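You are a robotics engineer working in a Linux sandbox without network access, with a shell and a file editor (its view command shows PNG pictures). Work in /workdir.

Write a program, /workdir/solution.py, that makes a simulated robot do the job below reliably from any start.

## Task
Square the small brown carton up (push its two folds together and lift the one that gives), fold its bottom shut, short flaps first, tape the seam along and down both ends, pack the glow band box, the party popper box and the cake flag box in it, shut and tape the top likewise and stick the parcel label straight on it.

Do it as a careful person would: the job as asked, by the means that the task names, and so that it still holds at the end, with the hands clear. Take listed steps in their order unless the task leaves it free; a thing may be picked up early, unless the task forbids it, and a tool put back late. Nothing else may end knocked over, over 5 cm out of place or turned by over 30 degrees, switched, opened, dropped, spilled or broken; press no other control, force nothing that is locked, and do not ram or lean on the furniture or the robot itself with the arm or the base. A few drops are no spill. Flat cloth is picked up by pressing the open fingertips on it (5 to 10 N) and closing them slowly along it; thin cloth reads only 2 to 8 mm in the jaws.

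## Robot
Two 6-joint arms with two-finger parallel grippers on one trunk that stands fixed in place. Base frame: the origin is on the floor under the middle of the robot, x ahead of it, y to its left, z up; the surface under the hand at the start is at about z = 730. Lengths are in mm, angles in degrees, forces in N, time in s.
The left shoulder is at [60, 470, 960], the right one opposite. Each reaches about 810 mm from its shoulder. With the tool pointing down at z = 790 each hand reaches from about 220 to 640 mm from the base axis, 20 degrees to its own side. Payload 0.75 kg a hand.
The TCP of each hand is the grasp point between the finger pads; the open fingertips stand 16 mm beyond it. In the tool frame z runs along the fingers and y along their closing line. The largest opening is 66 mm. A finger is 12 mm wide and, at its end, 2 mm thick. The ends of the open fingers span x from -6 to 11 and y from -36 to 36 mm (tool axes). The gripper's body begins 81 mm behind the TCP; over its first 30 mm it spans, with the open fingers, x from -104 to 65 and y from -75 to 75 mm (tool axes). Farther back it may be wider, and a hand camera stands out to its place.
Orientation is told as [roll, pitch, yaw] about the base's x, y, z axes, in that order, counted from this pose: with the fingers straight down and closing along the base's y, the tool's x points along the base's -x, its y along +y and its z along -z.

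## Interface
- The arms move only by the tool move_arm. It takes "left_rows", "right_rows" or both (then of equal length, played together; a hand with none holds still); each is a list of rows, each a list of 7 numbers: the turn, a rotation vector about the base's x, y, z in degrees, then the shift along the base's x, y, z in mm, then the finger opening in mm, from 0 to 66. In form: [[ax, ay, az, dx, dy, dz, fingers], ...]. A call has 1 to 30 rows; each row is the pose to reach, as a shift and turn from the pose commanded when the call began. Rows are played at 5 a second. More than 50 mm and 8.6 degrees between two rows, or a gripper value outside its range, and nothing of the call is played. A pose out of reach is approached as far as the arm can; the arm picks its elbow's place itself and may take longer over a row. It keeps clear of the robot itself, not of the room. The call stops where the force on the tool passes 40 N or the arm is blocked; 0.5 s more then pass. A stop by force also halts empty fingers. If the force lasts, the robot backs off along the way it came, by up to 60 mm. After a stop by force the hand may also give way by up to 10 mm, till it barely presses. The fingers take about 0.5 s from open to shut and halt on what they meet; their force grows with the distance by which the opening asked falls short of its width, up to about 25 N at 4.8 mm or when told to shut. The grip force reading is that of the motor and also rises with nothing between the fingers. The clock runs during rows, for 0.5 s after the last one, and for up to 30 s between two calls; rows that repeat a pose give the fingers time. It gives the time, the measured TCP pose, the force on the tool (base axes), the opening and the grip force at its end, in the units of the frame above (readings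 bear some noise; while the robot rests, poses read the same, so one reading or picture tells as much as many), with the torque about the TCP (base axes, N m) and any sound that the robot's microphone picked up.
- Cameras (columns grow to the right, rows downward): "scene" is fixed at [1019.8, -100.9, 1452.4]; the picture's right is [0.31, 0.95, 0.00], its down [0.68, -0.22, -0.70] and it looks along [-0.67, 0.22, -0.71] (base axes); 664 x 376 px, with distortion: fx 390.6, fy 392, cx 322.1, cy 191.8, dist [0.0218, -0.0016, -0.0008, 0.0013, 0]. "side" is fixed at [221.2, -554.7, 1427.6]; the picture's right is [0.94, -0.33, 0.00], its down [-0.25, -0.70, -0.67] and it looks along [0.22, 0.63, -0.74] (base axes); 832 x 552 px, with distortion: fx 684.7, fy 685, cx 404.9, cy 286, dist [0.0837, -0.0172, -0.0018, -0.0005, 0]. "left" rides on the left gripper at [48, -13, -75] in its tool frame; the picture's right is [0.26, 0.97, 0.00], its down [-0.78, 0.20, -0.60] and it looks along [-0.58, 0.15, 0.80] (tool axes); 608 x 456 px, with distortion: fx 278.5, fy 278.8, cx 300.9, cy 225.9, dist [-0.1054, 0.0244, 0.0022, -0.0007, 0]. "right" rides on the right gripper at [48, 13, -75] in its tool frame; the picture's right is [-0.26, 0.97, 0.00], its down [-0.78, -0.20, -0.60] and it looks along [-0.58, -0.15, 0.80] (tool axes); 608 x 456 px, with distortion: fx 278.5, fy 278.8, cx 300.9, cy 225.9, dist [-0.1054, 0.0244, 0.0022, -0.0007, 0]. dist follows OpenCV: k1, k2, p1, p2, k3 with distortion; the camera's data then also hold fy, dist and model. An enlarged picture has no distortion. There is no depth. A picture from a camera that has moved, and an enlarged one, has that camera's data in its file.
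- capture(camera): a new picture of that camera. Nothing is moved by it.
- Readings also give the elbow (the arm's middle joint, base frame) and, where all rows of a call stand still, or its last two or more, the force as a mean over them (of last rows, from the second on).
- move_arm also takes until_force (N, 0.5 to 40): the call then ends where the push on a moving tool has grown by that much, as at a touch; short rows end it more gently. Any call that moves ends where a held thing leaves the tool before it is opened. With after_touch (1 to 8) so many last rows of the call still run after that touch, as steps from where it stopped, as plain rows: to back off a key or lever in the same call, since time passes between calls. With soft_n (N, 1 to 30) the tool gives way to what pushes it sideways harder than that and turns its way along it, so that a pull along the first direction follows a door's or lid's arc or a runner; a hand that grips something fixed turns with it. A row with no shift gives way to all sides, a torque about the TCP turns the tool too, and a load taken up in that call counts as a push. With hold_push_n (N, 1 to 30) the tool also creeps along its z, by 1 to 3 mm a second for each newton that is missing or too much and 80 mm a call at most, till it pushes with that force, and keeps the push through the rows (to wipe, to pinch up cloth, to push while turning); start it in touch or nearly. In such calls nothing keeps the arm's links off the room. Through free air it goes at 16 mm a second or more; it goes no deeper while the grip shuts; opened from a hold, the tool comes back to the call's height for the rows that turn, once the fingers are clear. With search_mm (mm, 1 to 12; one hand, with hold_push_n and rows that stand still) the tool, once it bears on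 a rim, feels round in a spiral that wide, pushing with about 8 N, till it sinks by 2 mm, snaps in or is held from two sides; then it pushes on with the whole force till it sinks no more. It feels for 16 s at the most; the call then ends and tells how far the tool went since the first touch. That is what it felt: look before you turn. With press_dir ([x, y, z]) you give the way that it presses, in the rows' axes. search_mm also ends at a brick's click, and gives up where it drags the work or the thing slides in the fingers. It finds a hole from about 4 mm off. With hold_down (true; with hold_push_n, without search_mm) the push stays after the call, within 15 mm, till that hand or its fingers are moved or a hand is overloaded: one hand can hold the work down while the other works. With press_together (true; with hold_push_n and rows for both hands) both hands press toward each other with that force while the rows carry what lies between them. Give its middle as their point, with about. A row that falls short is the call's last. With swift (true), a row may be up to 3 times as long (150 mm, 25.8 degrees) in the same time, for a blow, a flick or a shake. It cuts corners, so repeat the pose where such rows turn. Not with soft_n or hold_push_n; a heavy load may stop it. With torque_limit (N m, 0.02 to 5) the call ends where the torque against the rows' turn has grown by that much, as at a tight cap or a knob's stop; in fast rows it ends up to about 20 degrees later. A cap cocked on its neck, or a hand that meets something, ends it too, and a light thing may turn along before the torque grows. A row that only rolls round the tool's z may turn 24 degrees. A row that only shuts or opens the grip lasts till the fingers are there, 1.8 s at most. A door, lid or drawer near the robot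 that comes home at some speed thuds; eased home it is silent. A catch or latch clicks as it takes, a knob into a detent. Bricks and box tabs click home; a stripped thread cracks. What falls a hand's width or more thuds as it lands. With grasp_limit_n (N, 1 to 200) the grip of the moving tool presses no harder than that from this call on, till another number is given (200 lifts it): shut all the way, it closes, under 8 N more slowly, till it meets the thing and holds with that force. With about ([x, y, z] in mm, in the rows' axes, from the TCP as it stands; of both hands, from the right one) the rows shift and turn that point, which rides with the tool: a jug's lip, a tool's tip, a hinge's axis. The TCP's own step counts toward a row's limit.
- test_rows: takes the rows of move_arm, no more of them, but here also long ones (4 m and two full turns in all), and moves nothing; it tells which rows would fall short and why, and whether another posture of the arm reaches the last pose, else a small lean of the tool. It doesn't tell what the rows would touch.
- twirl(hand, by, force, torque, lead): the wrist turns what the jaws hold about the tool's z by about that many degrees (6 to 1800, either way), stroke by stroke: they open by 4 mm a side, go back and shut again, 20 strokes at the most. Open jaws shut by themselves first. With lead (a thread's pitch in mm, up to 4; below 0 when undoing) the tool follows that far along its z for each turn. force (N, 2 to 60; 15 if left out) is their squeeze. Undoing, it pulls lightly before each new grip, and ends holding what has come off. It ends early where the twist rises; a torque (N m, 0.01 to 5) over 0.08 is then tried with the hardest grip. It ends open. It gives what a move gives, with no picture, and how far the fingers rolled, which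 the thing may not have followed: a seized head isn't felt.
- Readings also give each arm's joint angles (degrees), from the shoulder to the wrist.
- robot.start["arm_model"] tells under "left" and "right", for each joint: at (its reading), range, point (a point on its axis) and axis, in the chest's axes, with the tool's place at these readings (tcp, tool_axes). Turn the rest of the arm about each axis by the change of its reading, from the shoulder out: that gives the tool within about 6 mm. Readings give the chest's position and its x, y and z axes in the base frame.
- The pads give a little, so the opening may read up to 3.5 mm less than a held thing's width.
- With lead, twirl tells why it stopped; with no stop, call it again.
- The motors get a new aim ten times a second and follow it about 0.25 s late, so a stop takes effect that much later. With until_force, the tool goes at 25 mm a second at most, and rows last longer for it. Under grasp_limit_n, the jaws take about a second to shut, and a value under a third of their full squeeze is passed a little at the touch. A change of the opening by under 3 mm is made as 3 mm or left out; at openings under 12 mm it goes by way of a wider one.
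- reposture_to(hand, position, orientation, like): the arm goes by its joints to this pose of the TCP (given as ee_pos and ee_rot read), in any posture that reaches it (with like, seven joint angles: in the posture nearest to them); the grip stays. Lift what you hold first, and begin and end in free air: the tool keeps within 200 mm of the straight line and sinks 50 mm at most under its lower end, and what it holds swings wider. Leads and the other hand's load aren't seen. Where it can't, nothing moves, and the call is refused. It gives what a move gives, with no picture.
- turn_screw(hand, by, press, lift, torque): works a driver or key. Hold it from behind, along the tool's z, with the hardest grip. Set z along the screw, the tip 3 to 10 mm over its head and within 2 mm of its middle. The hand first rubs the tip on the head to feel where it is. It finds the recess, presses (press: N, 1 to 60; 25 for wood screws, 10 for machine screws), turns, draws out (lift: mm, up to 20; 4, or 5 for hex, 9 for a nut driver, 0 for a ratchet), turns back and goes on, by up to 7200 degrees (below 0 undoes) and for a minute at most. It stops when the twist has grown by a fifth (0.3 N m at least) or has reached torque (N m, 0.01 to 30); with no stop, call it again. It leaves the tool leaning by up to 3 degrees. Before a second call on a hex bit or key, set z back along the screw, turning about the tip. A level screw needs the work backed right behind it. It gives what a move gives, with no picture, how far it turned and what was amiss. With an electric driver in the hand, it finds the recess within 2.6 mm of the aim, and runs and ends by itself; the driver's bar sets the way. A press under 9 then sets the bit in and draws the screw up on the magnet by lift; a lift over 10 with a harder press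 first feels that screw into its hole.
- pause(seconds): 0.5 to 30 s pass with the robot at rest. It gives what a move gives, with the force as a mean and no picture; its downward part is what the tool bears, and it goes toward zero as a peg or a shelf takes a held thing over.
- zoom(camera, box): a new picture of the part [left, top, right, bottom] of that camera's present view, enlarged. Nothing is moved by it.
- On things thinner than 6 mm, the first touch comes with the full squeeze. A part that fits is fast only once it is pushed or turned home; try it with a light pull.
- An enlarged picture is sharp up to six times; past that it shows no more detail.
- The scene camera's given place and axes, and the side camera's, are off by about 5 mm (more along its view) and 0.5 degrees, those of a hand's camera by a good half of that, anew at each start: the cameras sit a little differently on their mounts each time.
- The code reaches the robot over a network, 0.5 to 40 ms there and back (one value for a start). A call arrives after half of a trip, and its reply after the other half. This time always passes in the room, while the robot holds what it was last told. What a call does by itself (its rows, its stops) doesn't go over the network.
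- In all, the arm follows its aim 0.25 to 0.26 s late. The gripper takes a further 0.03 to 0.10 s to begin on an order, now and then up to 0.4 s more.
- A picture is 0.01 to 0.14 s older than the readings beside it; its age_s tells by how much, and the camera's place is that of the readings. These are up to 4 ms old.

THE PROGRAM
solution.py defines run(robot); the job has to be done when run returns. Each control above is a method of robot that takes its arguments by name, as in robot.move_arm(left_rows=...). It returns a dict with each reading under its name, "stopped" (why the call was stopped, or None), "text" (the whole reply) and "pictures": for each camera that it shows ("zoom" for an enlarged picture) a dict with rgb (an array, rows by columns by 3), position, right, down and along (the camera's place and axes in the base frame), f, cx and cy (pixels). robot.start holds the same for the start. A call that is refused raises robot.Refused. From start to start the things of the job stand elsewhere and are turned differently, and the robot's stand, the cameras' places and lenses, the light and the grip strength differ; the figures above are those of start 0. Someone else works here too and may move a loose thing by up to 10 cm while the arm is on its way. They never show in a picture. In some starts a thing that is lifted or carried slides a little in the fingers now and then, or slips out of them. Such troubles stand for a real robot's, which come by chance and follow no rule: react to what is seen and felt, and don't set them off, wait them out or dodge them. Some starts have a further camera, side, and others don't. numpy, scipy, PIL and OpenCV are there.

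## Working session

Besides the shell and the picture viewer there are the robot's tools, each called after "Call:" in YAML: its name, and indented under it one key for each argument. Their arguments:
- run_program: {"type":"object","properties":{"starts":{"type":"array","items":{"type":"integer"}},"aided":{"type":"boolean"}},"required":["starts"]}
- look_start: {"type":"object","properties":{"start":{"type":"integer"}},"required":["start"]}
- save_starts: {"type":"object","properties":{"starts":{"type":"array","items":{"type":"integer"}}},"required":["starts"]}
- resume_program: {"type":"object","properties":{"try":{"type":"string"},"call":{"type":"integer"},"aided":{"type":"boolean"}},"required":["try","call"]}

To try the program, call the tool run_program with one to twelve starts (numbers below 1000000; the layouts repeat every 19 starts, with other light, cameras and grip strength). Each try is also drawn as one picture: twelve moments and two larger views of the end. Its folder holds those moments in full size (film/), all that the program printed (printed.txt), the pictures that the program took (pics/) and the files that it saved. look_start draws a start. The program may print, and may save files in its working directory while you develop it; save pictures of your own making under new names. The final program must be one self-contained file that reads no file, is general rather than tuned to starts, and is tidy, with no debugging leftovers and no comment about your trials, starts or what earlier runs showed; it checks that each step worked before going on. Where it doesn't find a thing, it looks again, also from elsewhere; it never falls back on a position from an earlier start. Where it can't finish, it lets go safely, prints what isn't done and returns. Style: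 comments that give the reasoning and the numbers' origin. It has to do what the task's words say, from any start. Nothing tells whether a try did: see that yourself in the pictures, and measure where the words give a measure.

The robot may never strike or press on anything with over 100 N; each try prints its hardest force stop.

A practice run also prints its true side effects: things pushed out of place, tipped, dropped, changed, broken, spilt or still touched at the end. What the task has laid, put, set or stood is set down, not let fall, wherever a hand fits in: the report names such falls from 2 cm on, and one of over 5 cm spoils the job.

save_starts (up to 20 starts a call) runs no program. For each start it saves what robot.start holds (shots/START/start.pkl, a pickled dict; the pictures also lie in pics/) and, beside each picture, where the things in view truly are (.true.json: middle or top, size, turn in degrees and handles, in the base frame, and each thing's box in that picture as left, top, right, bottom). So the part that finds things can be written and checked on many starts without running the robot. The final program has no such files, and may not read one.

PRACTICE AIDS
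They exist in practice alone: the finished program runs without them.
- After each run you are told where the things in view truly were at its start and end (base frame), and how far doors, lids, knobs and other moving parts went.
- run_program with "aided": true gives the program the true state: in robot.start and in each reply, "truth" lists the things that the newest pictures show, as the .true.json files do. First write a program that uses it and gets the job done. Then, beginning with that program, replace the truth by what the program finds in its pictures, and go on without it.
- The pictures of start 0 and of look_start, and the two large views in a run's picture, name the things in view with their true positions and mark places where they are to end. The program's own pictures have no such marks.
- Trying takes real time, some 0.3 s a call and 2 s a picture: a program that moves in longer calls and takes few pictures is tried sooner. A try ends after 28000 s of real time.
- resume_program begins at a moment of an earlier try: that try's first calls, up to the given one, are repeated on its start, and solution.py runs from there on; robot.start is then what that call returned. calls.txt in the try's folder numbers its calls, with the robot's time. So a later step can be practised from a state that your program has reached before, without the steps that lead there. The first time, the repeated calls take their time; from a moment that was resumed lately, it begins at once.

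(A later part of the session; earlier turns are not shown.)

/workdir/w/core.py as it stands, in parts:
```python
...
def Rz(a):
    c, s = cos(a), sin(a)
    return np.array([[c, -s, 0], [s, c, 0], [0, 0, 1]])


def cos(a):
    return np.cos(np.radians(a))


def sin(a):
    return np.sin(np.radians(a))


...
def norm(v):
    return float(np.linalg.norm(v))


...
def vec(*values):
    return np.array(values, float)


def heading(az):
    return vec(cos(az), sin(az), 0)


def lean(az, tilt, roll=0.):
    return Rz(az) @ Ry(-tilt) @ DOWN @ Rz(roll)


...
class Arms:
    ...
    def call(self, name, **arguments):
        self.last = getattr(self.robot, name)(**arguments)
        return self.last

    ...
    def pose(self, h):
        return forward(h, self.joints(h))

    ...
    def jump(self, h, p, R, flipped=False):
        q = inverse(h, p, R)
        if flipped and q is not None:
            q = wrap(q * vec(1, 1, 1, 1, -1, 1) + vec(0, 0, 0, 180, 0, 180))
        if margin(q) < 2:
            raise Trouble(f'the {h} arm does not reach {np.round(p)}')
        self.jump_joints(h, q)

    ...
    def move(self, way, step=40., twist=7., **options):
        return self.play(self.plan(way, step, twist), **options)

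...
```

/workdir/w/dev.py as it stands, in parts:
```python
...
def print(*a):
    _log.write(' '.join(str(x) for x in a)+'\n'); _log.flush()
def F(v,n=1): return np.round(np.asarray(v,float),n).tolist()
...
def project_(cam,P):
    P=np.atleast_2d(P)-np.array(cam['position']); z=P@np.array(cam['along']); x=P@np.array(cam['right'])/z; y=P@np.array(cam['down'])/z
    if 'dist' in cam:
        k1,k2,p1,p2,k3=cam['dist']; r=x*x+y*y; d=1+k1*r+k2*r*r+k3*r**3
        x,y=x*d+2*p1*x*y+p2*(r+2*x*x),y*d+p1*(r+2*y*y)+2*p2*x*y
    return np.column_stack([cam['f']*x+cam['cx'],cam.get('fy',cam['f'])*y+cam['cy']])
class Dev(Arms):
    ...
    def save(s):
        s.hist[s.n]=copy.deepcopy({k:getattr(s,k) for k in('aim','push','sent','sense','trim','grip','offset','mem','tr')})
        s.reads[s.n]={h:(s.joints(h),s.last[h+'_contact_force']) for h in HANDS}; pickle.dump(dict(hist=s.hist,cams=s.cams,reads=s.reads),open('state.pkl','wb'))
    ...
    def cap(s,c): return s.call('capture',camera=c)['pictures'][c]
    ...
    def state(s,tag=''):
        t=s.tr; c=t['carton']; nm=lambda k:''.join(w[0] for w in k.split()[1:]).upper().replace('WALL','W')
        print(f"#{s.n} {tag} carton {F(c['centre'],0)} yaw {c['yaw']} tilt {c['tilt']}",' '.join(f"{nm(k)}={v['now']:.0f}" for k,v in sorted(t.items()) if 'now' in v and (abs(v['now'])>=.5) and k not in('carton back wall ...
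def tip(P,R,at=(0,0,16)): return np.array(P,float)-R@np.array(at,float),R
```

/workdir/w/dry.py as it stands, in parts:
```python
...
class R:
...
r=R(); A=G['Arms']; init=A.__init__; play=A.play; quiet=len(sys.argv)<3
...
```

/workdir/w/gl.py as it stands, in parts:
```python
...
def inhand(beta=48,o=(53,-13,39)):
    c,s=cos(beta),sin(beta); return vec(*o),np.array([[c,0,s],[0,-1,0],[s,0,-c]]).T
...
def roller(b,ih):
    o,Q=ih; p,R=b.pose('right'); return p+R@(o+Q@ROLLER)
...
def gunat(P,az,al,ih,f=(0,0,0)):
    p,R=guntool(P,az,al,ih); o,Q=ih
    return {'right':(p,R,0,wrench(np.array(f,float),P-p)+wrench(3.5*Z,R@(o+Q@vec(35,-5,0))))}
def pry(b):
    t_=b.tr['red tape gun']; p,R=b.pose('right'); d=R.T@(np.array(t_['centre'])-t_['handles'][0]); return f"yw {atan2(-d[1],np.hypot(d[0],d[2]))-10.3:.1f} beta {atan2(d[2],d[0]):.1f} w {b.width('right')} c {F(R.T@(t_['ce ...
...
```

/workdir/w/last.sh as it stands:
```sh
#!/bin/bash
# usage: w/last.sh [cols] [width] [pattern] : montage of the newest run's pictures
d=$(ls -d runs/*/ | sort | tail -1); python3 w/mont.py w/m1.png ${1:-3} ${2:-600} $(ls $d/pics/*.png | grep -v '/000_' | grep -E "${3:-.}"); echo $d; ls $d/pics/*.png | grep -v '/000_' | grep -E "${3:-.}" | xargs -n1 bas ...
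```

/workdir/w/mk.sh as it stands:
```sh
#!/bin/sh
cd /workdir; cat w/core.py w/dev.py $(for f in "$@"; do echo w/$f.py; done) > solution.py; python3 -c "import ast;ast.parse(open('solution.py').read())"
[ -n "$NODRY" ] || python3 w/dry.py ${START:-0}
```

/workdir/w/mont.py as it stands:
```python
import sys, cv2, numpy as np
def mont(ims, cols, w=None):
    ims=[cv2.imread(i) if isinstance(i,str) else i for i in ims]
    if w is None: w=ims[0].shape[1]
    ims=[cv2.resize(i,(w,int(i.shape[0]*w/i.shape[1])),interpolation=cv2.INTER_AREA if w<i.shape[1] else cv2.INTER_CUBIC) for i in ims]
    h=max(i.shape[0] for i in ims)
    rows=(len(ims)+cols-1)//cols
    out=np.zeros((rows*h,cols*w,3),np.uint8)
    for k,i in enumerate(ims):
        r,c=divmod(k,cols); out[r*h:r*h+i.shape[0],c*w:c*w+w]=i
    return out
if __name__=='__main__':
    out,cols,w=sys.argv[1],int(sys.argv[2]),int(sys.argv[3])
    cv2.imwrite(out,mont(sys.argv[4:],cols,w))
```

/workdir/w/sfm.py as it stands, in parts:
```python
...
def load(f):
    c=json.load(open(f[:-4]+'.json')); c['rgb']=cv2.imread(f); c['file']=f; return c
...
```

Call:
resume_program:
  try: "043_start0"
  call: 193
  aided: true

```text
start 0: the program ran to its end; ended at 348 s after 28 calls; force stops 0; side effects: ship gun is still touched; ship gun does not stay where it was left; picture: runs/044_start0/film.png
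truly, at the start (base frame, mm): small brown carton middle [415.0, 80.0, 732.0], turned -111.0 degrees; glow band box middle [407.0, -246.0, 757.0], turned -5.0 degrees; small brown carton inside top [373.0, 96.0, 808.0], turned -111.0 degrees; party popper box middle [438.0, 362.0, 760.0], turned -93.0 degrees; cake flag box middle [353.0, 366.0, 755.0], turned -93.0 degrees; parcel label middle [553.0, 355.0, 814.0], turned -93.0 degrees; small brown carton back wall middle [361.0, -60.0, 741.0], turned to 178.0 degrees (shut 90.0, open 0.0); small brown carton right wall middle [348.0, -93.0, 734.0], turned to 2.0 degrees (shut 90.0, open 0.0); small brown carton back bottom flap middle [278.0, -28.0, 741.0], turned to 0.0 degrees (shut 90.0, open 0.0); small brown carton back top flap middle [444.0, -92.0, 741.0], turned to 0.0 degrees (shut 90.0, open 0.0); small brown carton right bottom flap middle [269.0, -62.0, 734.0], turned to -0.0 degrees (shut 90.0, open 0.0); small brown carton right top flap middle [427.0, -124.0, 734.0], turned to -0.0 degrees (shut 90.0, open 0.0); order board middle [478.0, 360.0, 734.0], turned -93.0 degrees; label feeder middle [579.0, 354.0, 776.0], turned -93.0 degrees; yellow birthday t-shirt middle [400.0, 619.0, 758.0], its own corners (two of the hem, then the upper outer ends) [[337.0, 637.0, 732.0], [366.0, 550.0, 732.0], [396.0, 523.0, 731.0], [356.0, 701.0, 731.0]], the middle of its top edge [500.0, 598.0, 732.0], 20% lying open; small brown carton front bottom flap middle [332.0, 112.0, 732.0], turned to 0.0 degrees (shut 90.0, open 0.0)
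truly, at the end (base frame, mm): small brown carton middle [343.0, -62.0, 876.0], turned -25.0 degrees; glow band box middle [407.0, -246.0, 757.0], turned -5.0 degrees; small brown carton inside top [367.0, 12.0, 919.0], turned -25.0 degrees; party popper box middle [438.0, 362.0, 760.0], turned -93.0 degrees; cake flag box middle [353.0, 366.0, 755.0], turned -93.0 degrees; parcel label middle [553.0, 355.0, 814.0], turned -93.0 degrees; red tape gun middle [233.0, 75.0, 1048.0], turned -27.0 degrees; small brown carton back wall middle [414.0, 74.0, 876.0], turned to 92.6 degrees (shut 90.0, open 0.0); small brown carton left bottom flap middle [304.0, 39.0, 901.0], turned to 97.7 degrees (shut 90.0, open 0.0); small brown carton back bottom flap middle [388.0, 44.0, 925.0], turned to 90.5 degrees (shut 90.0, open 0.0); small brown carton left wall middle [279.0, 53.0, 853.0], turned to 87.4 degrees (shut 90.0, open 0.0); small brown carton back top flap middle [430.0, 65.0, 789.0], turned to 1.4 degrees (shut 90.0, open 0.0); small brown carton left top flap middle [295.0, 45.0, 770.0], turned to -0.0 degrees (shut 90.0, open 0.0); small brown carton front bottom flap middle [350.0, -23.0, 925.0], turned to 90.4 degrees (shut 90.0, open 0.0); small brown carton right bottom flap middle [437.0, -19.0, 932.0], turned to 96.9 degrees (shut 90.0, open 0.0); order board middle [478.0, 360.0, 734.0], turned -93.0 degrees
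truly, parts that move: small brown carton back wall turns from 90 (shut) to 0 (open) degrees: 178 at the start, 92.5 to 178 on the way, 92.6 at the end; small brown carton right wall turns from 90 (shut) to 0 (open) degrees: 2 at the start, 2 to 87.4 on the way, 87.4 at the end; small brown carton back bottom flap turns from 90 (shut) to 0 (open) degrees: 0 at the start, 0 to 90.5 on the way, 90.5 at the end; small brown carton back top flap turns from 90 (shut) to 0 (open) degrees: 0 at the start, 0 to 2.2 on the way, 1.4 at the end; small brown carton right bottom flap turns from 90 (shut) to 0 (open) degrees: -0 at the start, -0 to 97 on the way, 96.9 at the end; small brown carton right top flap turns from 90 (shut) to 0 (open) degrees: -0 at the start, -0 to -0 on the way, -0 at the end; small brown carton front bottom flap turns from 90 (shut) to 0 (open) degrees: 0 at the start, 0 to 90.5 on the way, 90.4 at the end; small brown carton left bottom flap turns from 90 (shut) to 0 (open) degrees: 97.9 at the start, 97.7 to 97.9 on the way, 97.7 at the end
```

```bash
cd /workdir; cat runs/044_start0/log.txt; w/last.sh 3 560 left
```

```text
#195 SOUND heard: rip, rip
#197  carton [341.0, -67.0, 856.0] yaw -27.0 tilt 90 BBF=90 BTF=1 FBF=90 LBF=98 LW=87 RBF=97 RW=87
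#197 top roller [111.2, -2.3, 57.2] F [3.0, -17.0, -5.0] Mv -0.26 yw 1.3 beta 46.6 w 21.8 c [51.0, -14.0, 42.0]
#200  carton [341.0, -67.0, 856.0] yaw -27.0 tilt 90 BBF=90 BTF=1 FBF=90 LBF=98 LW=87 RBF=97 RW=87
#200 edge roller [121.9, 2.1, 52.4] F [-0.0, 2.0, 0.0] Mv 0.48 yw -0.1 beta 47.1 w 21.8 c [51.0, -13.0, 42.0]
#201 SOUND heard: rip
#203  carton [353.0, -70.0, 856.0] yaw -26.0 tilt 90 BBF=90 BTF=1 FBF=90 LBF=98 LW=87 RBF=97 RW=87
#203 down 20 roller [118.4, 4.2, 39.0] F [-1.0, 1.0, 2.0] Mv -0.18 yw 0.6 beta 47.1 w 21.8 c [51.0, -13.0, 43.0]
#206  carton [358.0, -72.0, 856.0] yaw -26.0 tilt 90 BBF=90 BTF=1 FBF=90 LBF=98 LW=87 RBF=97 RW=87
#206 down 40 roller [119.0, 7.0, 29.7] F [-6.0, 9.0, 8.0] Mv -0.72 yw 3.5 beta 46.3 w 22.2 c [51.0, -16.0, 40.0]
#209  carton [367.0, -75.0, 856.0] yaw -25.0 tilt 90 BBF=90 BTF=1 FBF=90 LBF=98 LW=87 RBF=97 RW=87
#209 down 60 roller [116.2, 8.0, 19.1] F [-6.0, 9.0, 11.0] Mv -1.35 yw 6.6 beta 45.5 w 23.2 c [50.0, -19.0, 38.0]
#212  carton [367.0, -75.0, 856.0] yaw -25.0 tilt 90 BBF=90 BTF=1 FBF=90 LBF=98 LW=87 RBF=97 RW=87
#212 al 48 roller [121.6, 8.8, 26.7] F [-4.0, 14.0, 9.0] Mv -1.23 yw 6.4 beta 46.0 w 23.2 c [50.0, -19.0, 39.0]
#215  carton [368.0, -74.0, 856.0] yaw -25.0 tilt 90 BBF=90 BTF=2 FBF=90 LBF=98 LW=87 RBF=97 RW=87
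#215 al 58 roller [125.9, 12.5, 34.0] F [-4.0, 12.0, 14.0] Mv -1.21 yw 7.0 beta 45.4 w 23.2 c [51.0, -19.0, 39.0]
#218  carton [368.0, -74.0, 856.0] yaw -25.0 tilt 90 BBF=90 BTF=2 FBF=90 LBF=98 LW=87 RBF=97 RW=87
#218 al 68 roller [129.0, 16.2, 41.9] F [-1.0, 11.0, 17.0] Mv -1.06 yw 6.9 beta 43.7 w 23.5 c [52.0, -19.0, 39.0]
#221  carton [343.0, -62.0, 876.0] yaw -25.0 tilt 91 BBF=90 BTF=1 FBF=90 LBF=98 LW=87 RBF=97 RW=87
#221 away roller [164.7, 18.1, 36.7] F [-3.0, -8.0, 8.0] Mv -0.69 yw 7.3 beta 44.1 w 23.5 c [52.0, -19.0, 39.0]
runs/044_start0/
240_left.png 243_left.png 246_left.png 249_left.png 252_left.png 255_left.png 258_left.png 261_left.png 264_left.png 
```

View /workdir/w/m1.png

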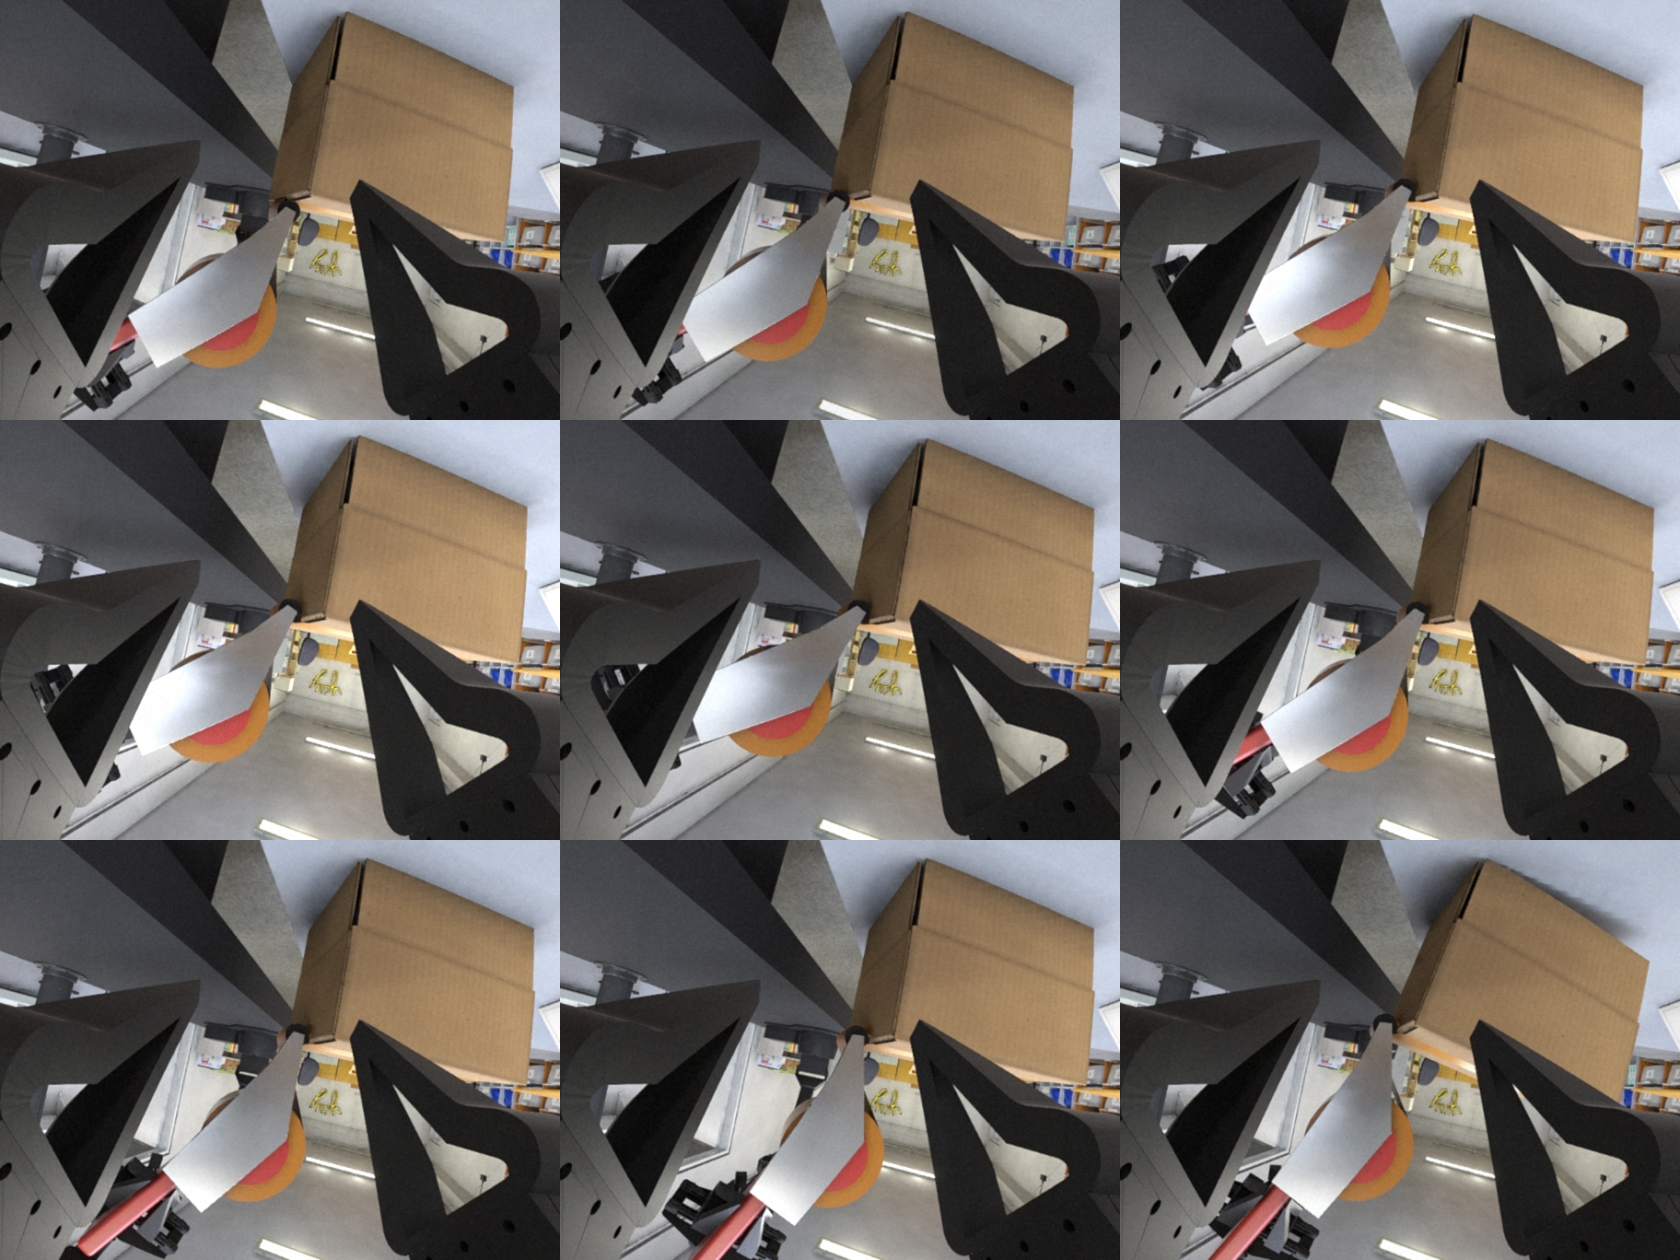

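```bash
cd /workdir; python3 - <<'E'
from PIL import Image
m=Image.new('RGB',(1800,960))
for i,n in enumerate((246,249,252,258,261,264)):
    a=Image.open(f'runs/044_start0/pics/{n}_left.png').crop((255,165,385,269)).rotate(180).resize((600,480),Image.BICUBIC); m.paste(a,(600*(i%3),480*(i//3)))
m.save('w/m1.png')
E
```

```text
(no output)
```

View /workdir/w/m1.png

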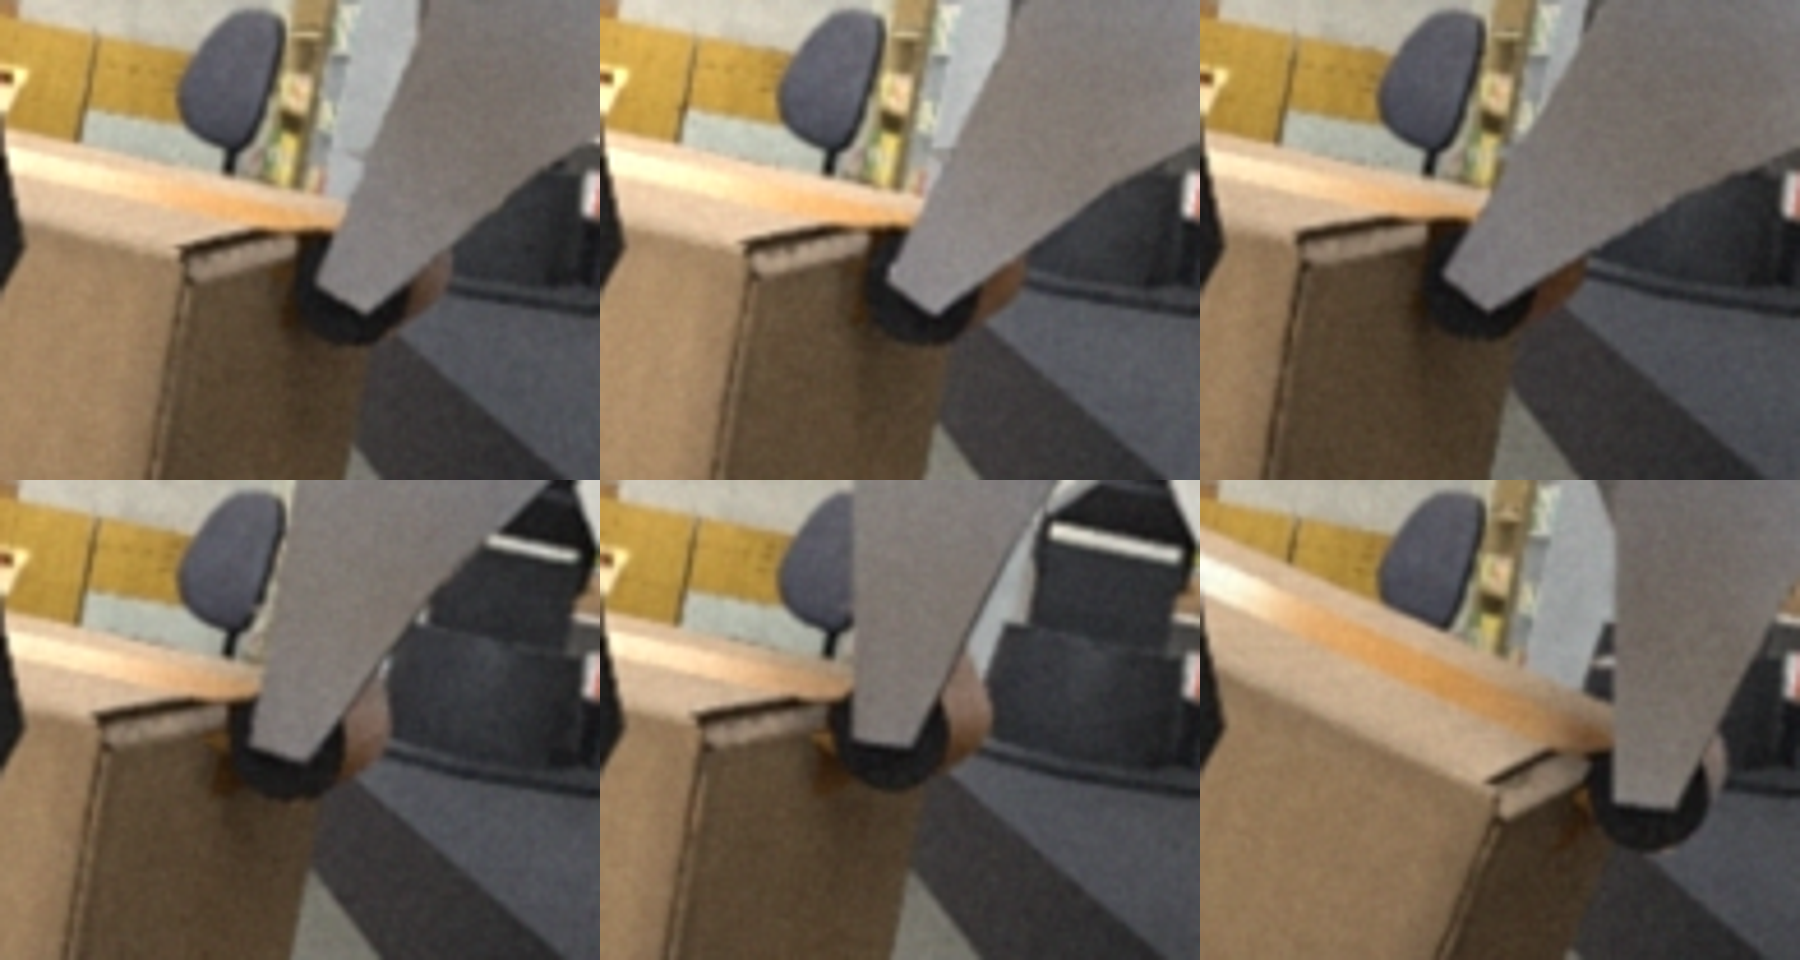

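```bash
cd /workdir; cat w/ortho.py | head -40; cat > /tmp/t.py <<'E'
exec(open('w/core.py').read()); exec(open('w/dev.py').read())
import glob
from PIL import Image
G=vec(454,-370,768); A=Rz(-5); out=[]
for f in sorted(glob.glob('runs/004_start0/pics/*_right.png')):
    cam=json.load(open(f[:-4]+'.json')); 
    if 'position' not in cam: continue
    P=G+A@vec(135,-45,24); d=P-cam['position']; u=project_(cam,P)[0]
    if 30<u[0]<578 and 30<u[1]<426 and d@cam['along']>0: out.append((norm(d),f,u,d))
for o in sorted(out,key=lambda o:o[0]): print(F(o[0],0),o[1],F(o[2],0),F(o[3],0))
E
python3 /tmp/t.py
```

```text
exec(open('w/base.py').read())
def ortho(cam,img,O,ax,ay,xr,yr,s=3):
    X,Y=np.meshgrid(np.arange(xr[0],xr[1],1/s),np.arange(yr[1],yr[0],-1/s))
    uv=project(cam,np.array(O)+X.reshape(-1,1)*ax+Y.reshape(-1,1)*ay).astype(np.float32)
    o=cv2.remap(img,uv[:,0].reshape(X.shape),uv[:,1].reshape(X.shape),cv2.INTER_CUBIC)
    for x in range(int(np.ceil(xr[0]/20))*20,xr[1],20):
        c=int((x-xr[0])*s); o[:,c]=o[:,c]//2+100; cv2.putText(o,str(x),(c+2,12),0,.4,(255,255,0))
    for y in range(int(np.ceil(yr[0]/20))*20,yr[1],20):
        c=min(int((yr[1]-y)*s),len(o)-1); o[c]=o[c]//2+100; cv2.putText(o,str(y),(2,c-2),0,.4,(255,255,0))
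    return o
286.0 runs/004_start0/pics/095_right.png [502.0, 115.0] [120.0, -129.0, -226.0]
289.0 runs/004_start0/pics/088_right.png [144.0, 229.0] [182.0, -156.0, -161.0]
290.0 runs/004_start0/pics/077_right.png [550.0, 241.0] [125.0, -111.0, -237.0]
369.0 runs/004_start0/pics/059_right.png [384.0, 158.0] [298.0, -122.0, -180.0]
394.0 runs/004_start0/pics/019_right.png [131.0, 174.0] [221.0, -224.0, -238.0]
396.0 runs/004_start0/pics/041_right.png [200.0, 315.0] [334.0, -119.0, -178.0]
409.0 runs/004_start0/pics/109_right.png [578.0, 301.0] [265.0, -256.0, -178.0]
413.0 runs/004_start0/pics/081_right.png [113.0, 295.0] [302.0, -152.0, -238.0]
424.0 runs/004_start0/pics/033_right.png [103.0, 263.0] [201.0, -321.0, -192.0]
440.0 runs/004_start0/pics/106_right.png [375.0, 286.0] [125.0, -332.0, -260.0]
468.0 runs/004_start0/pics/022_right.png [351.0, 316.0] [306.0, -240.0, -262.0]
474.0 runs/004_start0/pics/084_right.png [416.0, 395.0] [278.0, -358.0, -140.0]
548.0 runs/004_start0/pics/000_right.png [126.0, 306.0] [283.0, -380.0, -274.0]
```

```bash
cd /workdir; cat > w/e28.py <<'E'
def run(robot):
    b=Dev(robot); G=vec(454,-370,768); A=Rz(-5); P=G+A@vec(125,-45,25); R=lean(0,36,170)
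    for d in(vec(0,0,150),vec(10,50,130)):
        b.jump('right',P+d-R@vec(48,13,-75),R); cam=b.cap('right'); b.cams['right']=cam
        o=project_(cam,P+cam['position']-(b.pose('right')[0]+b.pose('right')[1]@vec(48,13,-75)))[0]
        b.call('zoom',camera='right',box=[int(o[0]-100),int(o[1]-75),int(o[0]+100),int(o[1]+75)])
E
w/mk.sh e28
```

```text
dry ok 6
```

Call:
run_program:
  starts: [0]
  aided: true

```text
start 0: the program ran to its end; ended at 5 s after 6 calls; force stops 0; side effects: none; picture: runs/045_start0/film.png
truly, at the start (base frame, mm): small brown carton middle [415.0, 80.0, 732.0], turned -111.0 degrees; glow band box middle [407.0, -246.0, 757.0], turned -5.0 degrees; small brown carton inside top [373.0, 96.0, 808.0], turned -111.0 degrees; party popper box middle [438.0, 362.0, 760.0], turned -93.0 degrees; cake flag box middle [353.0, 366.0, 755.0], turned -93.0 degrees; parcel label middle [553.0, 355.0, 814.0], turned -93.0 degrees; small brown carton back wall middle [361.0, -60.0, 741.0], turned to 178.0 degrees (shut 90.0, open 0.0); small brown carton right wall middle [348.0, -93.0, 734.0], turned to 2.0 degrees (shut 90.0, open 0.0); small brown carton back bottom flap middle [278.0, -28.0, 741.0], turned to 0.0 degrees (shut 90.0, open 0.0); small brown carton back top flap middle [444.0, -92.0, 741.0], turned to 0.0 degrees (shut 90.0, open 0.0); small brown carton right bottom flap middle [269.0, -62.0, 734.0], turned to -0.0 degrees (shut 90.0, open 0.0); small brown carton right top flap middle [427.0, -124.0, 734.0], turned to -0.0 degrees (shut 90.0, open 0.0); order board middle [478.0, 360.0, 734.0], turned -93.0 degrees; label feeder middle [579.0, 354.0, 776.0], turned -93.0 degrees; yellow birthday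 t-shirt middle [400.0, 619.0, 758.0], its own corners (two of the hem, then the upper outer ends) [[337.0, 637.0, 732.0], [366.0, 550.0, 732.0], [396.0, 523.0, 731.0], [356.0, 701.0, 731.0]], the middle of its top edge [500.0, 598.0, 732.0], 20% lying open; small brown carton front bottom flap middle [332.0, 112.0, 732.0], turned to 0.0 degrees (shut 90.0, open 0.0)
truly, at the end (base frame, mm): small brown carton middle [415.0, 80.0, 732.0], turned -111.0 degrees; glow band box middle [407.0, -246.0, 757.0], turned -5.0 degrees; small brown carton inside top [373.0, 96.0, 808.0], turned -111.0 degrees; party popper box middle [438.0, 362.0, 760.0], turned -93.0 degrees; cake flag box middle [353.0, 366.0, 755.0], turned -93.0 degrees; parcel label middle [553.0, 355.0, 814.0], turned -93.0 degrees; red tape gun middle [454.0, -370.0, 768.0], turned -5.0 degrees; tape gun board middle [459.0, -341.0, 734.0], turned -95.0 degrees; order board middle [478.0, 360.0, 734.0], turned -93.0 degrees; label feeder middle [579.0, 354.0, 776.0], turned -93.0 degrees; small brown carton right top flap middle [427.0, -124.0, 734.0], turned to -0.0 degrees (shut 90.0, open 0.0); yellow birthday t-shirt middle [400.0, 619.0, 758.0], its own corners (two of the hem, then the upper outer ends) [[337.0, 637.0, 732.0], [366.0, 550.0, 732.0], [396.0, 523.0, 731.0], [356.0, 701.0, 731.0]], the middle of its top edge [500.0, 598.0, 732.0], 20% lying open; small brown carton back top flap middle [444.0, -92.0, 741.0], turned to 0.0 degrees (shut 90.0, open 0.0); small brown carton right wall middle [348.0, -93.0, 734.0], turned to 2.0 degrees (shut 90.0, open 0.0); small brown carton back wall middle [361.0, -60.0, 741.0], turned to 178.0 degrees (shut 90.0, open 0.0); small brown carton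 left bottom flap middle [348.0, 143.0, 738.0], turned to 0.0 degrees (shut 90.0, open 0.0)
truly, parts that move: small brown carton back wall turns from 90 (shut) to 0 (open) degrees: 178 at the start, 178 to 178 on the way, 178 at the end; small brown carton right wall turns from 90 (shut) to 0 (open) degrees: 2 at the start, 2 to 2 on the way, 2 at the end; small brown carton back bottom flap turns from 90 (shut) to 0 (open) degrees: 0 at the start, 0 to 0 on the way, 0 at the end; small brown carton back top flap turns from 90 (shut) to 0 (open) degrees: 0 at the start, 0 to 0 on the way, 0 at the end; small brown carton right bottom flap turns from 90 (shut) to 0 (open) degrees: -0 at the start, -0 to -0 on the way, -0 at the end; small brown carton right top flap turns from 90 (shut) to 0 (open) degrees: -0 at the start, -0 to -0 on the way, -0 at the end; small brown carton front bottom flap turns from 90 (shut) to 0 (open) degrees: 0 at the start, 0 to 0 on the way, 0 at the end; small brown carton left bottom flap turns from 90 (shut) to 0 (open) degrees: 0 at the start, 0 to 0 on the way, 0 at the end
```

```bash
cd /workdir; w/last.sh 2 900 zoom
```

```text
runs/045_start0/
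003_zoom.png 006_zoom.png 
```

View /workdir/w/m1.png

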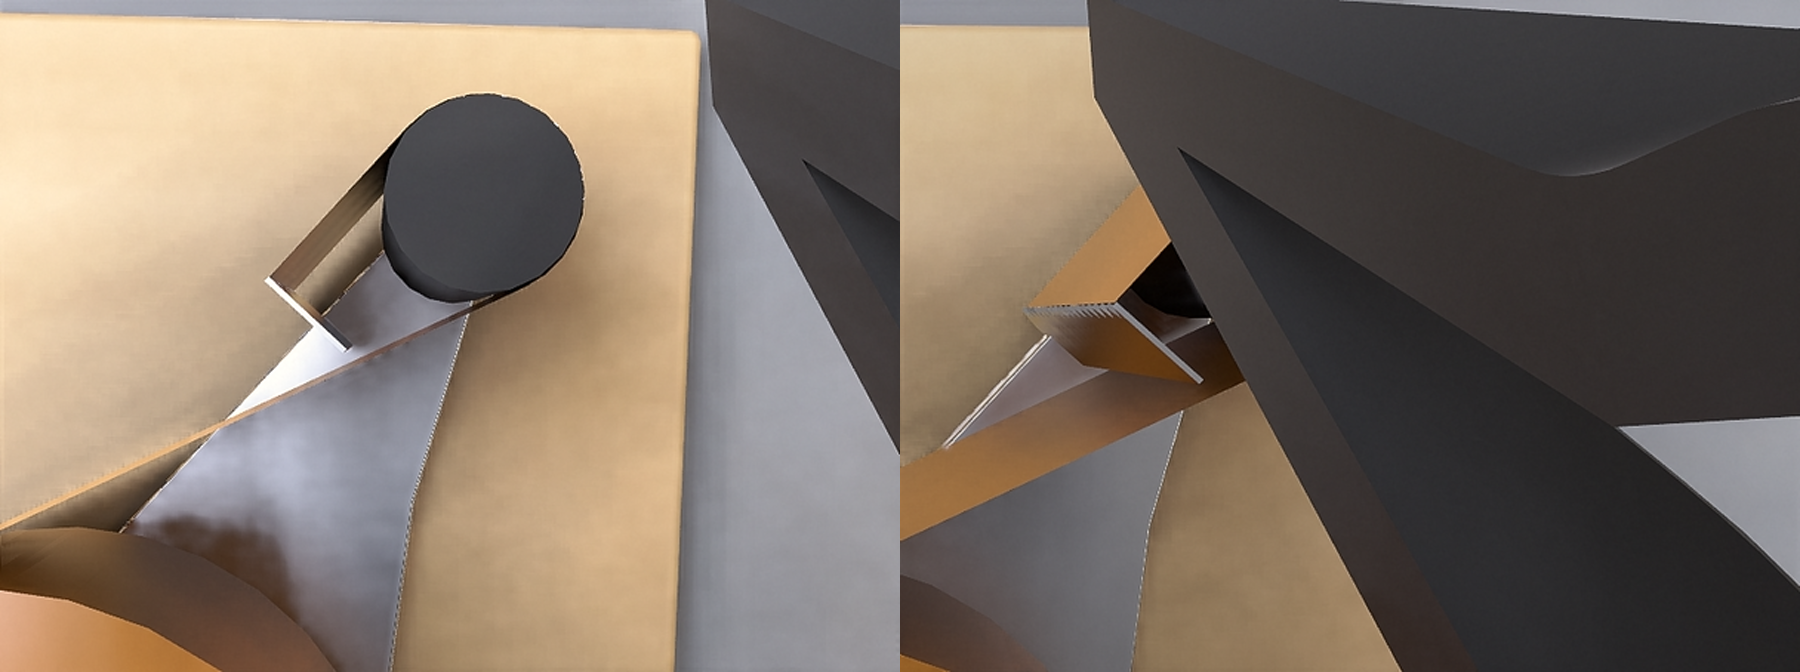

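```bash
cd /workdir
sed -i 's/^ROLLER=.*/ROLLER=vec(141.5,-50.5,0)/' w/gl.py
cat > w/e29.py <<'E'
def run(robot):
    b=Dev(robot,resume=('043_start0',193)); c=vec(375,2,856); az=153; u=heading(az); v=heading(az-90)
    b.ih=ih=inhand(48.5,(48,-12.5,41)); T=c+64*Z; E=c+113.7*u+52*Z
    def st(t,P=None):
        b.cap('left'); b.cap('scene'); r=roller(b,ih)-c; b.state()
        print(f'#{b.n}',t,'roller',F([r@u,r@v,r[2]]),'F',F(b.last['right_contact_force'],0),'Mv',F(b.last['right_moment']@v,2),pry(b))
    at=lambda P,al,f=(0,0,0):gunat(P,az,al,ih,f)
    R=lean(az+205,20); hold=lambda up,f=0:{'left':(*tip(c-10*u+35*v+(52+up)*Z,R,(7,0,16)),30,-f*Z)}
    b.jump('left',*hold(60)['left'][:2]); b.move([hold(10),hold(0,12)],step=8)
    b.move([at(T+105*u-5*Z,25,-4*Z)],step=5); st('top')
    b.move([at(E+12*(sin(a)*u+cos(a)*Z),20,-3*(sin(a)*u+cos(a)*Z)) for a in(0,30,60,90)],step=3); st('edge')
    for z in(15,30,45,60):
        b.move([at(E+12*u-z*Z,20,-3*u)],step=4); st(f'down {z}')
    b.move([at(E+35*u-60*Z,25)],step=4); st('away')
    for al in(40,55,70):
        b.move([at(E+35*u-65*Z,al)],step=4,twist=3); st(f'al {al}')
E
w/mk.sh gl e29
```

```text
  call 195 close {'hands': -28}
  call 196 right: |q4| 73 margin 24 dist 575 [101.  46.  48. -72.  83.  20.]
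  call 196 close {'hands': -29}
  call 199 right: |q4| 83 margin 15 dist 590 [104.  55.  38. -75.  87.  16.]
  call 202 right: |q4| 86 margin 14 dist 589 [104.  56.  40. -75.  86.  18.]
  call 205 right: |q4| 86 margin 14 dist 587 [104.  56.  41. -76.  86.  21.]
  call 208 right: |q4| 85 margin 13 dist 585 [104.  57.  43. -76.  85.  23.]
  call 211 right: |q4| 85 margin 12 dist 583 [104.  58.  44. -76.  85.  24.]
  call 214 right: |q4| 85 margin 11 dist 590 [104.  59.  37. -72.  85.  22.]
  call 217 right: |q4| 76 margin 13 dist 588 [100.  44.  53. -62.  76.  29.]
  call 223 close {'hands': 4}
dry ok 32
```

```bash
cd /workdir; sed -i 's/R=lean(az+205,20); hold=lambda up,f=0:{.left.:(\*tip(c-10\*u+35\*v/R=lean(-110,25); hold=lambda up,f=0:{"left":(*tip(c-50*u+55*v/' w/e29.py; sed -i 's/    R=lean(-110,25); hold/    b.move([gunat(T+85*u-5*Z,az,25,ih,-4*Z)],step=5)\n    R=lean(-110,25); hold/' w/e29.py; w/mk.sh gl e29
```

```text
  call 196 left: |q4| 76 margin 26 dist 585 [ 41.  44.  52.  24.  76. -73.]
  call 197 right: |q4| 81 margin 24 dist 575 [101.  46.  48. -72.  83.  20.]
  call 200 right: |q4| 83 margin 15 dist 590 [104.  55.  38. -75.  87.  16.]
  call 203 right: |q4| 86 margin 14 dist 589 [104.  56.  40. -75.  86.  18.]
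  call 206 right: |q4| 86 margin 14 dist 587 [104.  56.  41. -76.  86.  21.]
  call 209 right: |q4| 85 margin 13 dist 585 [104.  57.  43. -76.  85.  23.]
  call 212 right: |q4| 85 margin 12 dist 583 [104.  58.  44. -76.  85.  24.]
  call 215 right: |q4| 85 margin 11 dist 590 [104.  59.  37. -72.  85.  22.]
  call 218 right: |q4| 76 margin 13 dist 588 [100.  44.  53. -62.  76.  29.]
dry ok 33
```

```bash
cd /workdir; sed -i 's/R=lean(-110,25); hold=lambda up,f=0:{"left":(\*tip(c-50\*u+55\*v/R=lean(-90,27); hold=lambda up,f=0:{"left":(*tip(c-35*u+55*v/' w/e29.py; sed -i 's/,20,-3\*/,24,-3*/g; s/E+35\*u-60\*Z,25/E+30*u-60*Z,30/; s/E+35\*u-65/E+30*u-65/' w/e29.py; w/mk.sh gl e29
```

```text
  call 197 right: |q4| 81 margin 24 dist 575 [101.  46.  48. -72.  83.  20.]
  call 200 right: |q4| 83 margin 18 dist 587 [103.  52.  40. -72.  85.  17.]
  call 203 right: |q4| 85 margin 18 dist 586 [103.  52.  42. -73.  85.  20.]
  call 206 right: |q4| 84 margin 17 dist 583 [103.  53.  44. -73.  84.  22.]
  call 209 right: |q4| 83 margin 16 dist 580 [103.  54.  46. -73.  83.  24.]
  call 212 right: |q4| 83 margin 16 dist 578 [103.  54.  47. -73.  83.  26.]
  call 215 right: |q4| 82 margin 16 dist 580 [103.  52.  45. -69.  82.  26.]
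  call 218 right: |q4| 75 margin 19 dist 578 [ 99.  43.  54. -62.  75.  30.]
dry ok 33
```

Call:
resume_program:
  try: "043_start0"
  call: 193
  aided: true

```text
start 0: the program ran to its end; ended at 354 s after 33 calls; force stops 0; side effects: ship carton back bottom is still touched; ship gun is still touched; picture: runs/046_start0/film.png
truly, at the start (base frame, mm): small brown carton middle [415.0, 80.0, 732.0], turned -111.0 degrees; glow band box middle [407.0, -246.0, 757.0], turned -5.0 degrees; small brown carton inside top [373.0, 96.0, 808.0], turned -111.0 degrees; party popper box middle [438.0, 362.0, 760.0], turned -93.0 degrees; cake flag box middle [353.0, 366.0, 755.0], turned -93.0 degrees; parcel label middle [553.0, 355.0, 814.0], turned -93.0 degrees; small brown carton back wall middle [361.0, -60.0, 741.0], turned to 178.0 degrees (shut 90.0, open 0.0); small brown carton right wall middle [348.0, -93.0, 734.0], turned to 2.0 degrees (shut 90.0, open 0.0); small brown carton back bottom flap middle [278.0, -28.0, 741.0], turned to 0.0 degrees (shut 90.0, open 0.0); small brown carton back top flap middle [444.0, -92.0, 741.0], turned to 0.0 degrees (shut 90.0, open 0.0); small brown carton right bottom flap middle [269.0, -62.0, 734.0], turned to -0.0 degrees (shut 90.0, open 0.0); small brown carton right top flap middle [427.0, -124.0, 734.0], turned to -0.0 degrees (shut 90.0, open 0.0); order board middle [478.0, 360.0, 734.0], turned -93.0 degrees; label feeder middle [579.0, 354.0, 776.0], turned -93.0 degrees; yellow birthday t-shirt middle [400.0, 619.0, 758.0], its own corners (two of the hem, then the upper outer ends) [[337.0, 637.0, 732.0], [366.0, 550.0, 732.0], [396.0, 523.0, 731.0], [356.0, 701.0,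 731.0]], the middle of its top edge [500.0, 598.0, 732.0], 20% lying open; small brown carton front bottom flap middle [332.0, 112.0, 732.0], turned to 0.0 degrees (shut 90.0, open 0.0)
truly, at the end (base frame, mm): small brown carton middle [340.0, -68.0, 856.0], turned -27.0 degrees; glow band box middle [407.0, -246.0, 757.0], turned -5.0 degrees; small brown carton inside top [375.0, 0.0, 901.0], turned -27.0 degrees; party popper box middle [438.0, 362.0, 760.0], turned -93.0 degrees; cake flag box middle [353.0, 366.0, 755.0], turned -93.0 degrees; parcel label middle [553.0, 355.0, 814.0], turned -93.0 degrees; small brown carton back bottom flap middle [399.0, 32.0, 907.0], turned to 90.5 degrees (shut 90.0, open 0.0); small brown carton back wall middle [416.0, 66.0, 856.0], turned to 92.6 degrees (shut 90.0, open 0.0); small brown carton right bottom flap middle [445.0, -34.0, 899.0], turned to 97.0 degrees (shut 90.0, open 0.0); red tape gun middle [239.0, 70.0, 992.0], turned -30.0 degrees; small brown carton front bottom flap middle [358.0, -34.0, 907.0], turned to 90.4 degrees (shut 90.0, open 0.0); small brown carton left bottom flap middle [312.0, 31.0, 898.0], turned to 97.9 degrees (shut 90.0, open 0.0); small brown carton right wall middle [478.0, -52.0, 856.0], turned to 87.4 degrees (shut 90.0, open 0.0); small brown carton back top flap middle [416.0, 65.0, 768.0], turned to 0.2 degrees (shut 90.0, open 0.0); small brown carton left wall middle [279.0, 50.0, 856.0], turned to 87.4 degrees (shut 90.0, open 0.0); small brown carton right top flap middle [478.0, -53.0, 772.0], turned to -0.0 degrees (shut 90.0, open 0.0)
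truly, parts that move: small brown carton back wall turns from 90 (shut) to 0 (open) degrees: 178 at the start, 92.6 to 178 on the way, 92.6 at the end; small brown carton right wall turns from 90 (shut) to 0 (open) degrees: 2 at the start, 2 to 87.4 on the way, 87.4 at the end; small brown carton back bottom flap turns from 90 (shut) to 0 (open) degrees: 0 at the start, 0 to 90.5 on the way, 90.5 at the end; small brown carton back top flap turns from 90 (shut) to 0 (open) degrees: 0 at the start, 0 to 1.1 on the way, 0.2 at the end; small brown carton right bottom flap turns from 90 (shut) to 0 (open) degrees: -0 at the start, -0 to 97 on the way, 97 at the end; small brown carton right top flap turns from 90 (shut) to 0 (open) degrees: -0 at the start, -0 to -0 on the way, -0 at the end; small brown carton front bottom flap turns from 90 (shut) to 0 (open) degrees: 0 at the start, 0 to 90.5 on the way, 90.4 at the end; small brown carton left bottom flap turns from 90 (shut) to 0 (open) degrees: 97.9 at the start, 97.9 to 97.9 on the way, 97.9 at the end
```

```bash
cd /workdir; cat runs/046_start0/log.txt; w/last.sh 5 380 left
```

```text
#197 SOUND heard: snap, rip
#199  carton [340.0, -68.0, 856.0] yaw -27.0 tilt 90 BBF=90 FBF=90 LBF=98 LW=87 RBF=97 RW=87
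#199 top roller [106.8, -1.3, 62.0] F [5.0, -20.0, -3.0] Mv -0.27 yw 0.7 beta 46.9 w 21.8 c [50.0, -14.0, 41.0]
#202  carton [340.0, -68.0, 856.0] yaw -27.0 tilt 90 BBF=90 FBF=90 LBF=98 LW=87 RBF=97 RW=87
#202 edge roller [122.8, -1.7, 51.9] F [3.0, -10.0, -4.0] Mv 0.59 yw -0.0 beta 47.1 w 21.8 c [51.0, -13.0, 41.0]
#205  carton [340.0, -68.0, 856.0] yaw -27.0 tilt 90 BBF=90 FBF=90 LBF=98 LW=87 RBF=97 RW=87
#205 down 15 roller [124.5, 1.2, 39.3] F [-2.0, 4.0, -0.0] Mv 0.45 yw -0.6 beta 47.1 w 21.8 c [51.0, -13.0, 41.0]
#208  carton [340.0, -68.0, 856.0] yaw -27.0 tilt 90 BBF=90 FBF=90 LBF=98 LW=87 RBF=97 RW=87
#208 down 30 roller [124.2, 0.9, 24.9] F [-2.0, 4.0, -0.0] Mv 0.45 yw 0.1 beta 47.4 w 21.8 c [52.0, -13.0, 42.0]
#211  carton [340.0, -68.0, 856.0] yaw -27.0 tilt 90 BBF=90 FBF=90 LBF=98 LW=87 RBF=97 RW=87
#211 down 45 roller [124.9, 2.0, 9.8] F [-2.0, 5.0, 0.0] Mv 0.43 yw 0.0 beta 46.8 w 21.8 c [51.0, -13.0, 41.0]
#214  carton [340.0, -68.0, 856.0] yaw -27.0 tilt 90 BBF=90 FBF=90 LBF=98 LW=87 RBF=97 RW=87
#214 down 60 roller [124.6, 1.8, -5.1] F [-1.0, 4.0, 0.0] Mv 0.38 yw -0.1 beta 46.9 w 21.8 c [51.0, -13.0, 41.0]
#217  carton [340.0, -68.0, 856.0] yaw -27.0 tilt 90 BBF=90 FBF=90 LBF=98 LW=87 RBF=97 RW=87
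#217 away roller [147.7, -0.0, -12.4] F [-1.0, -0.0, -9.0] Mv 0.21 yw -0.1 beta 47.1 w 21.8 c [52.0, -13.0, 42.0]
#220  carton [340.0, -68.0, 856.0] yaw -27.0 tilt 90 BBF=90 FBF=90 LBF=98 LW=87 RBF=97 RW=87
#220 al 40 roller [147.7, 0.2, -16.2] F [-5.0, 22.0, -4.0] Mv 0.14 yw 0.3 beta 46.9 w 21.8 c [53.0, -13.0, 42.0]
#223  carton [340.0, -68.0, 856.0] yaw -27.0 tilt 90 BBF=90 FBF=90 LBF=98 LW=87 RBF=97 RW=87
#223 al 55 roller [147.1, -0.0, -15.3] F [-1.0, 19.0, -2.0] Mv 0.11 yw -0.5 beta 46.7 w 21.8 c [53.0, -12.0, 43.0]
#226  carton [340.0, -68.0, 856.0] yaw -27.0 tilt 90 BBF=90 FBF=90 LBF=98 LW=87 RBF=97 RW=87
#226 al 70 roller [156.6, 3.4, -8.1] F [-2.0, 16.0, 2.0] Mv 0.17 yw -0.4 beta 46.8 w 21.8 c [54.0, -12.0, 44.0]
runs/046_start0/
242_left.png 245_left.png 248_left.png 251_left.png 254_left.png 257_left.png 260_left.png 263_left.png 266_left.png 269_left.png 
```

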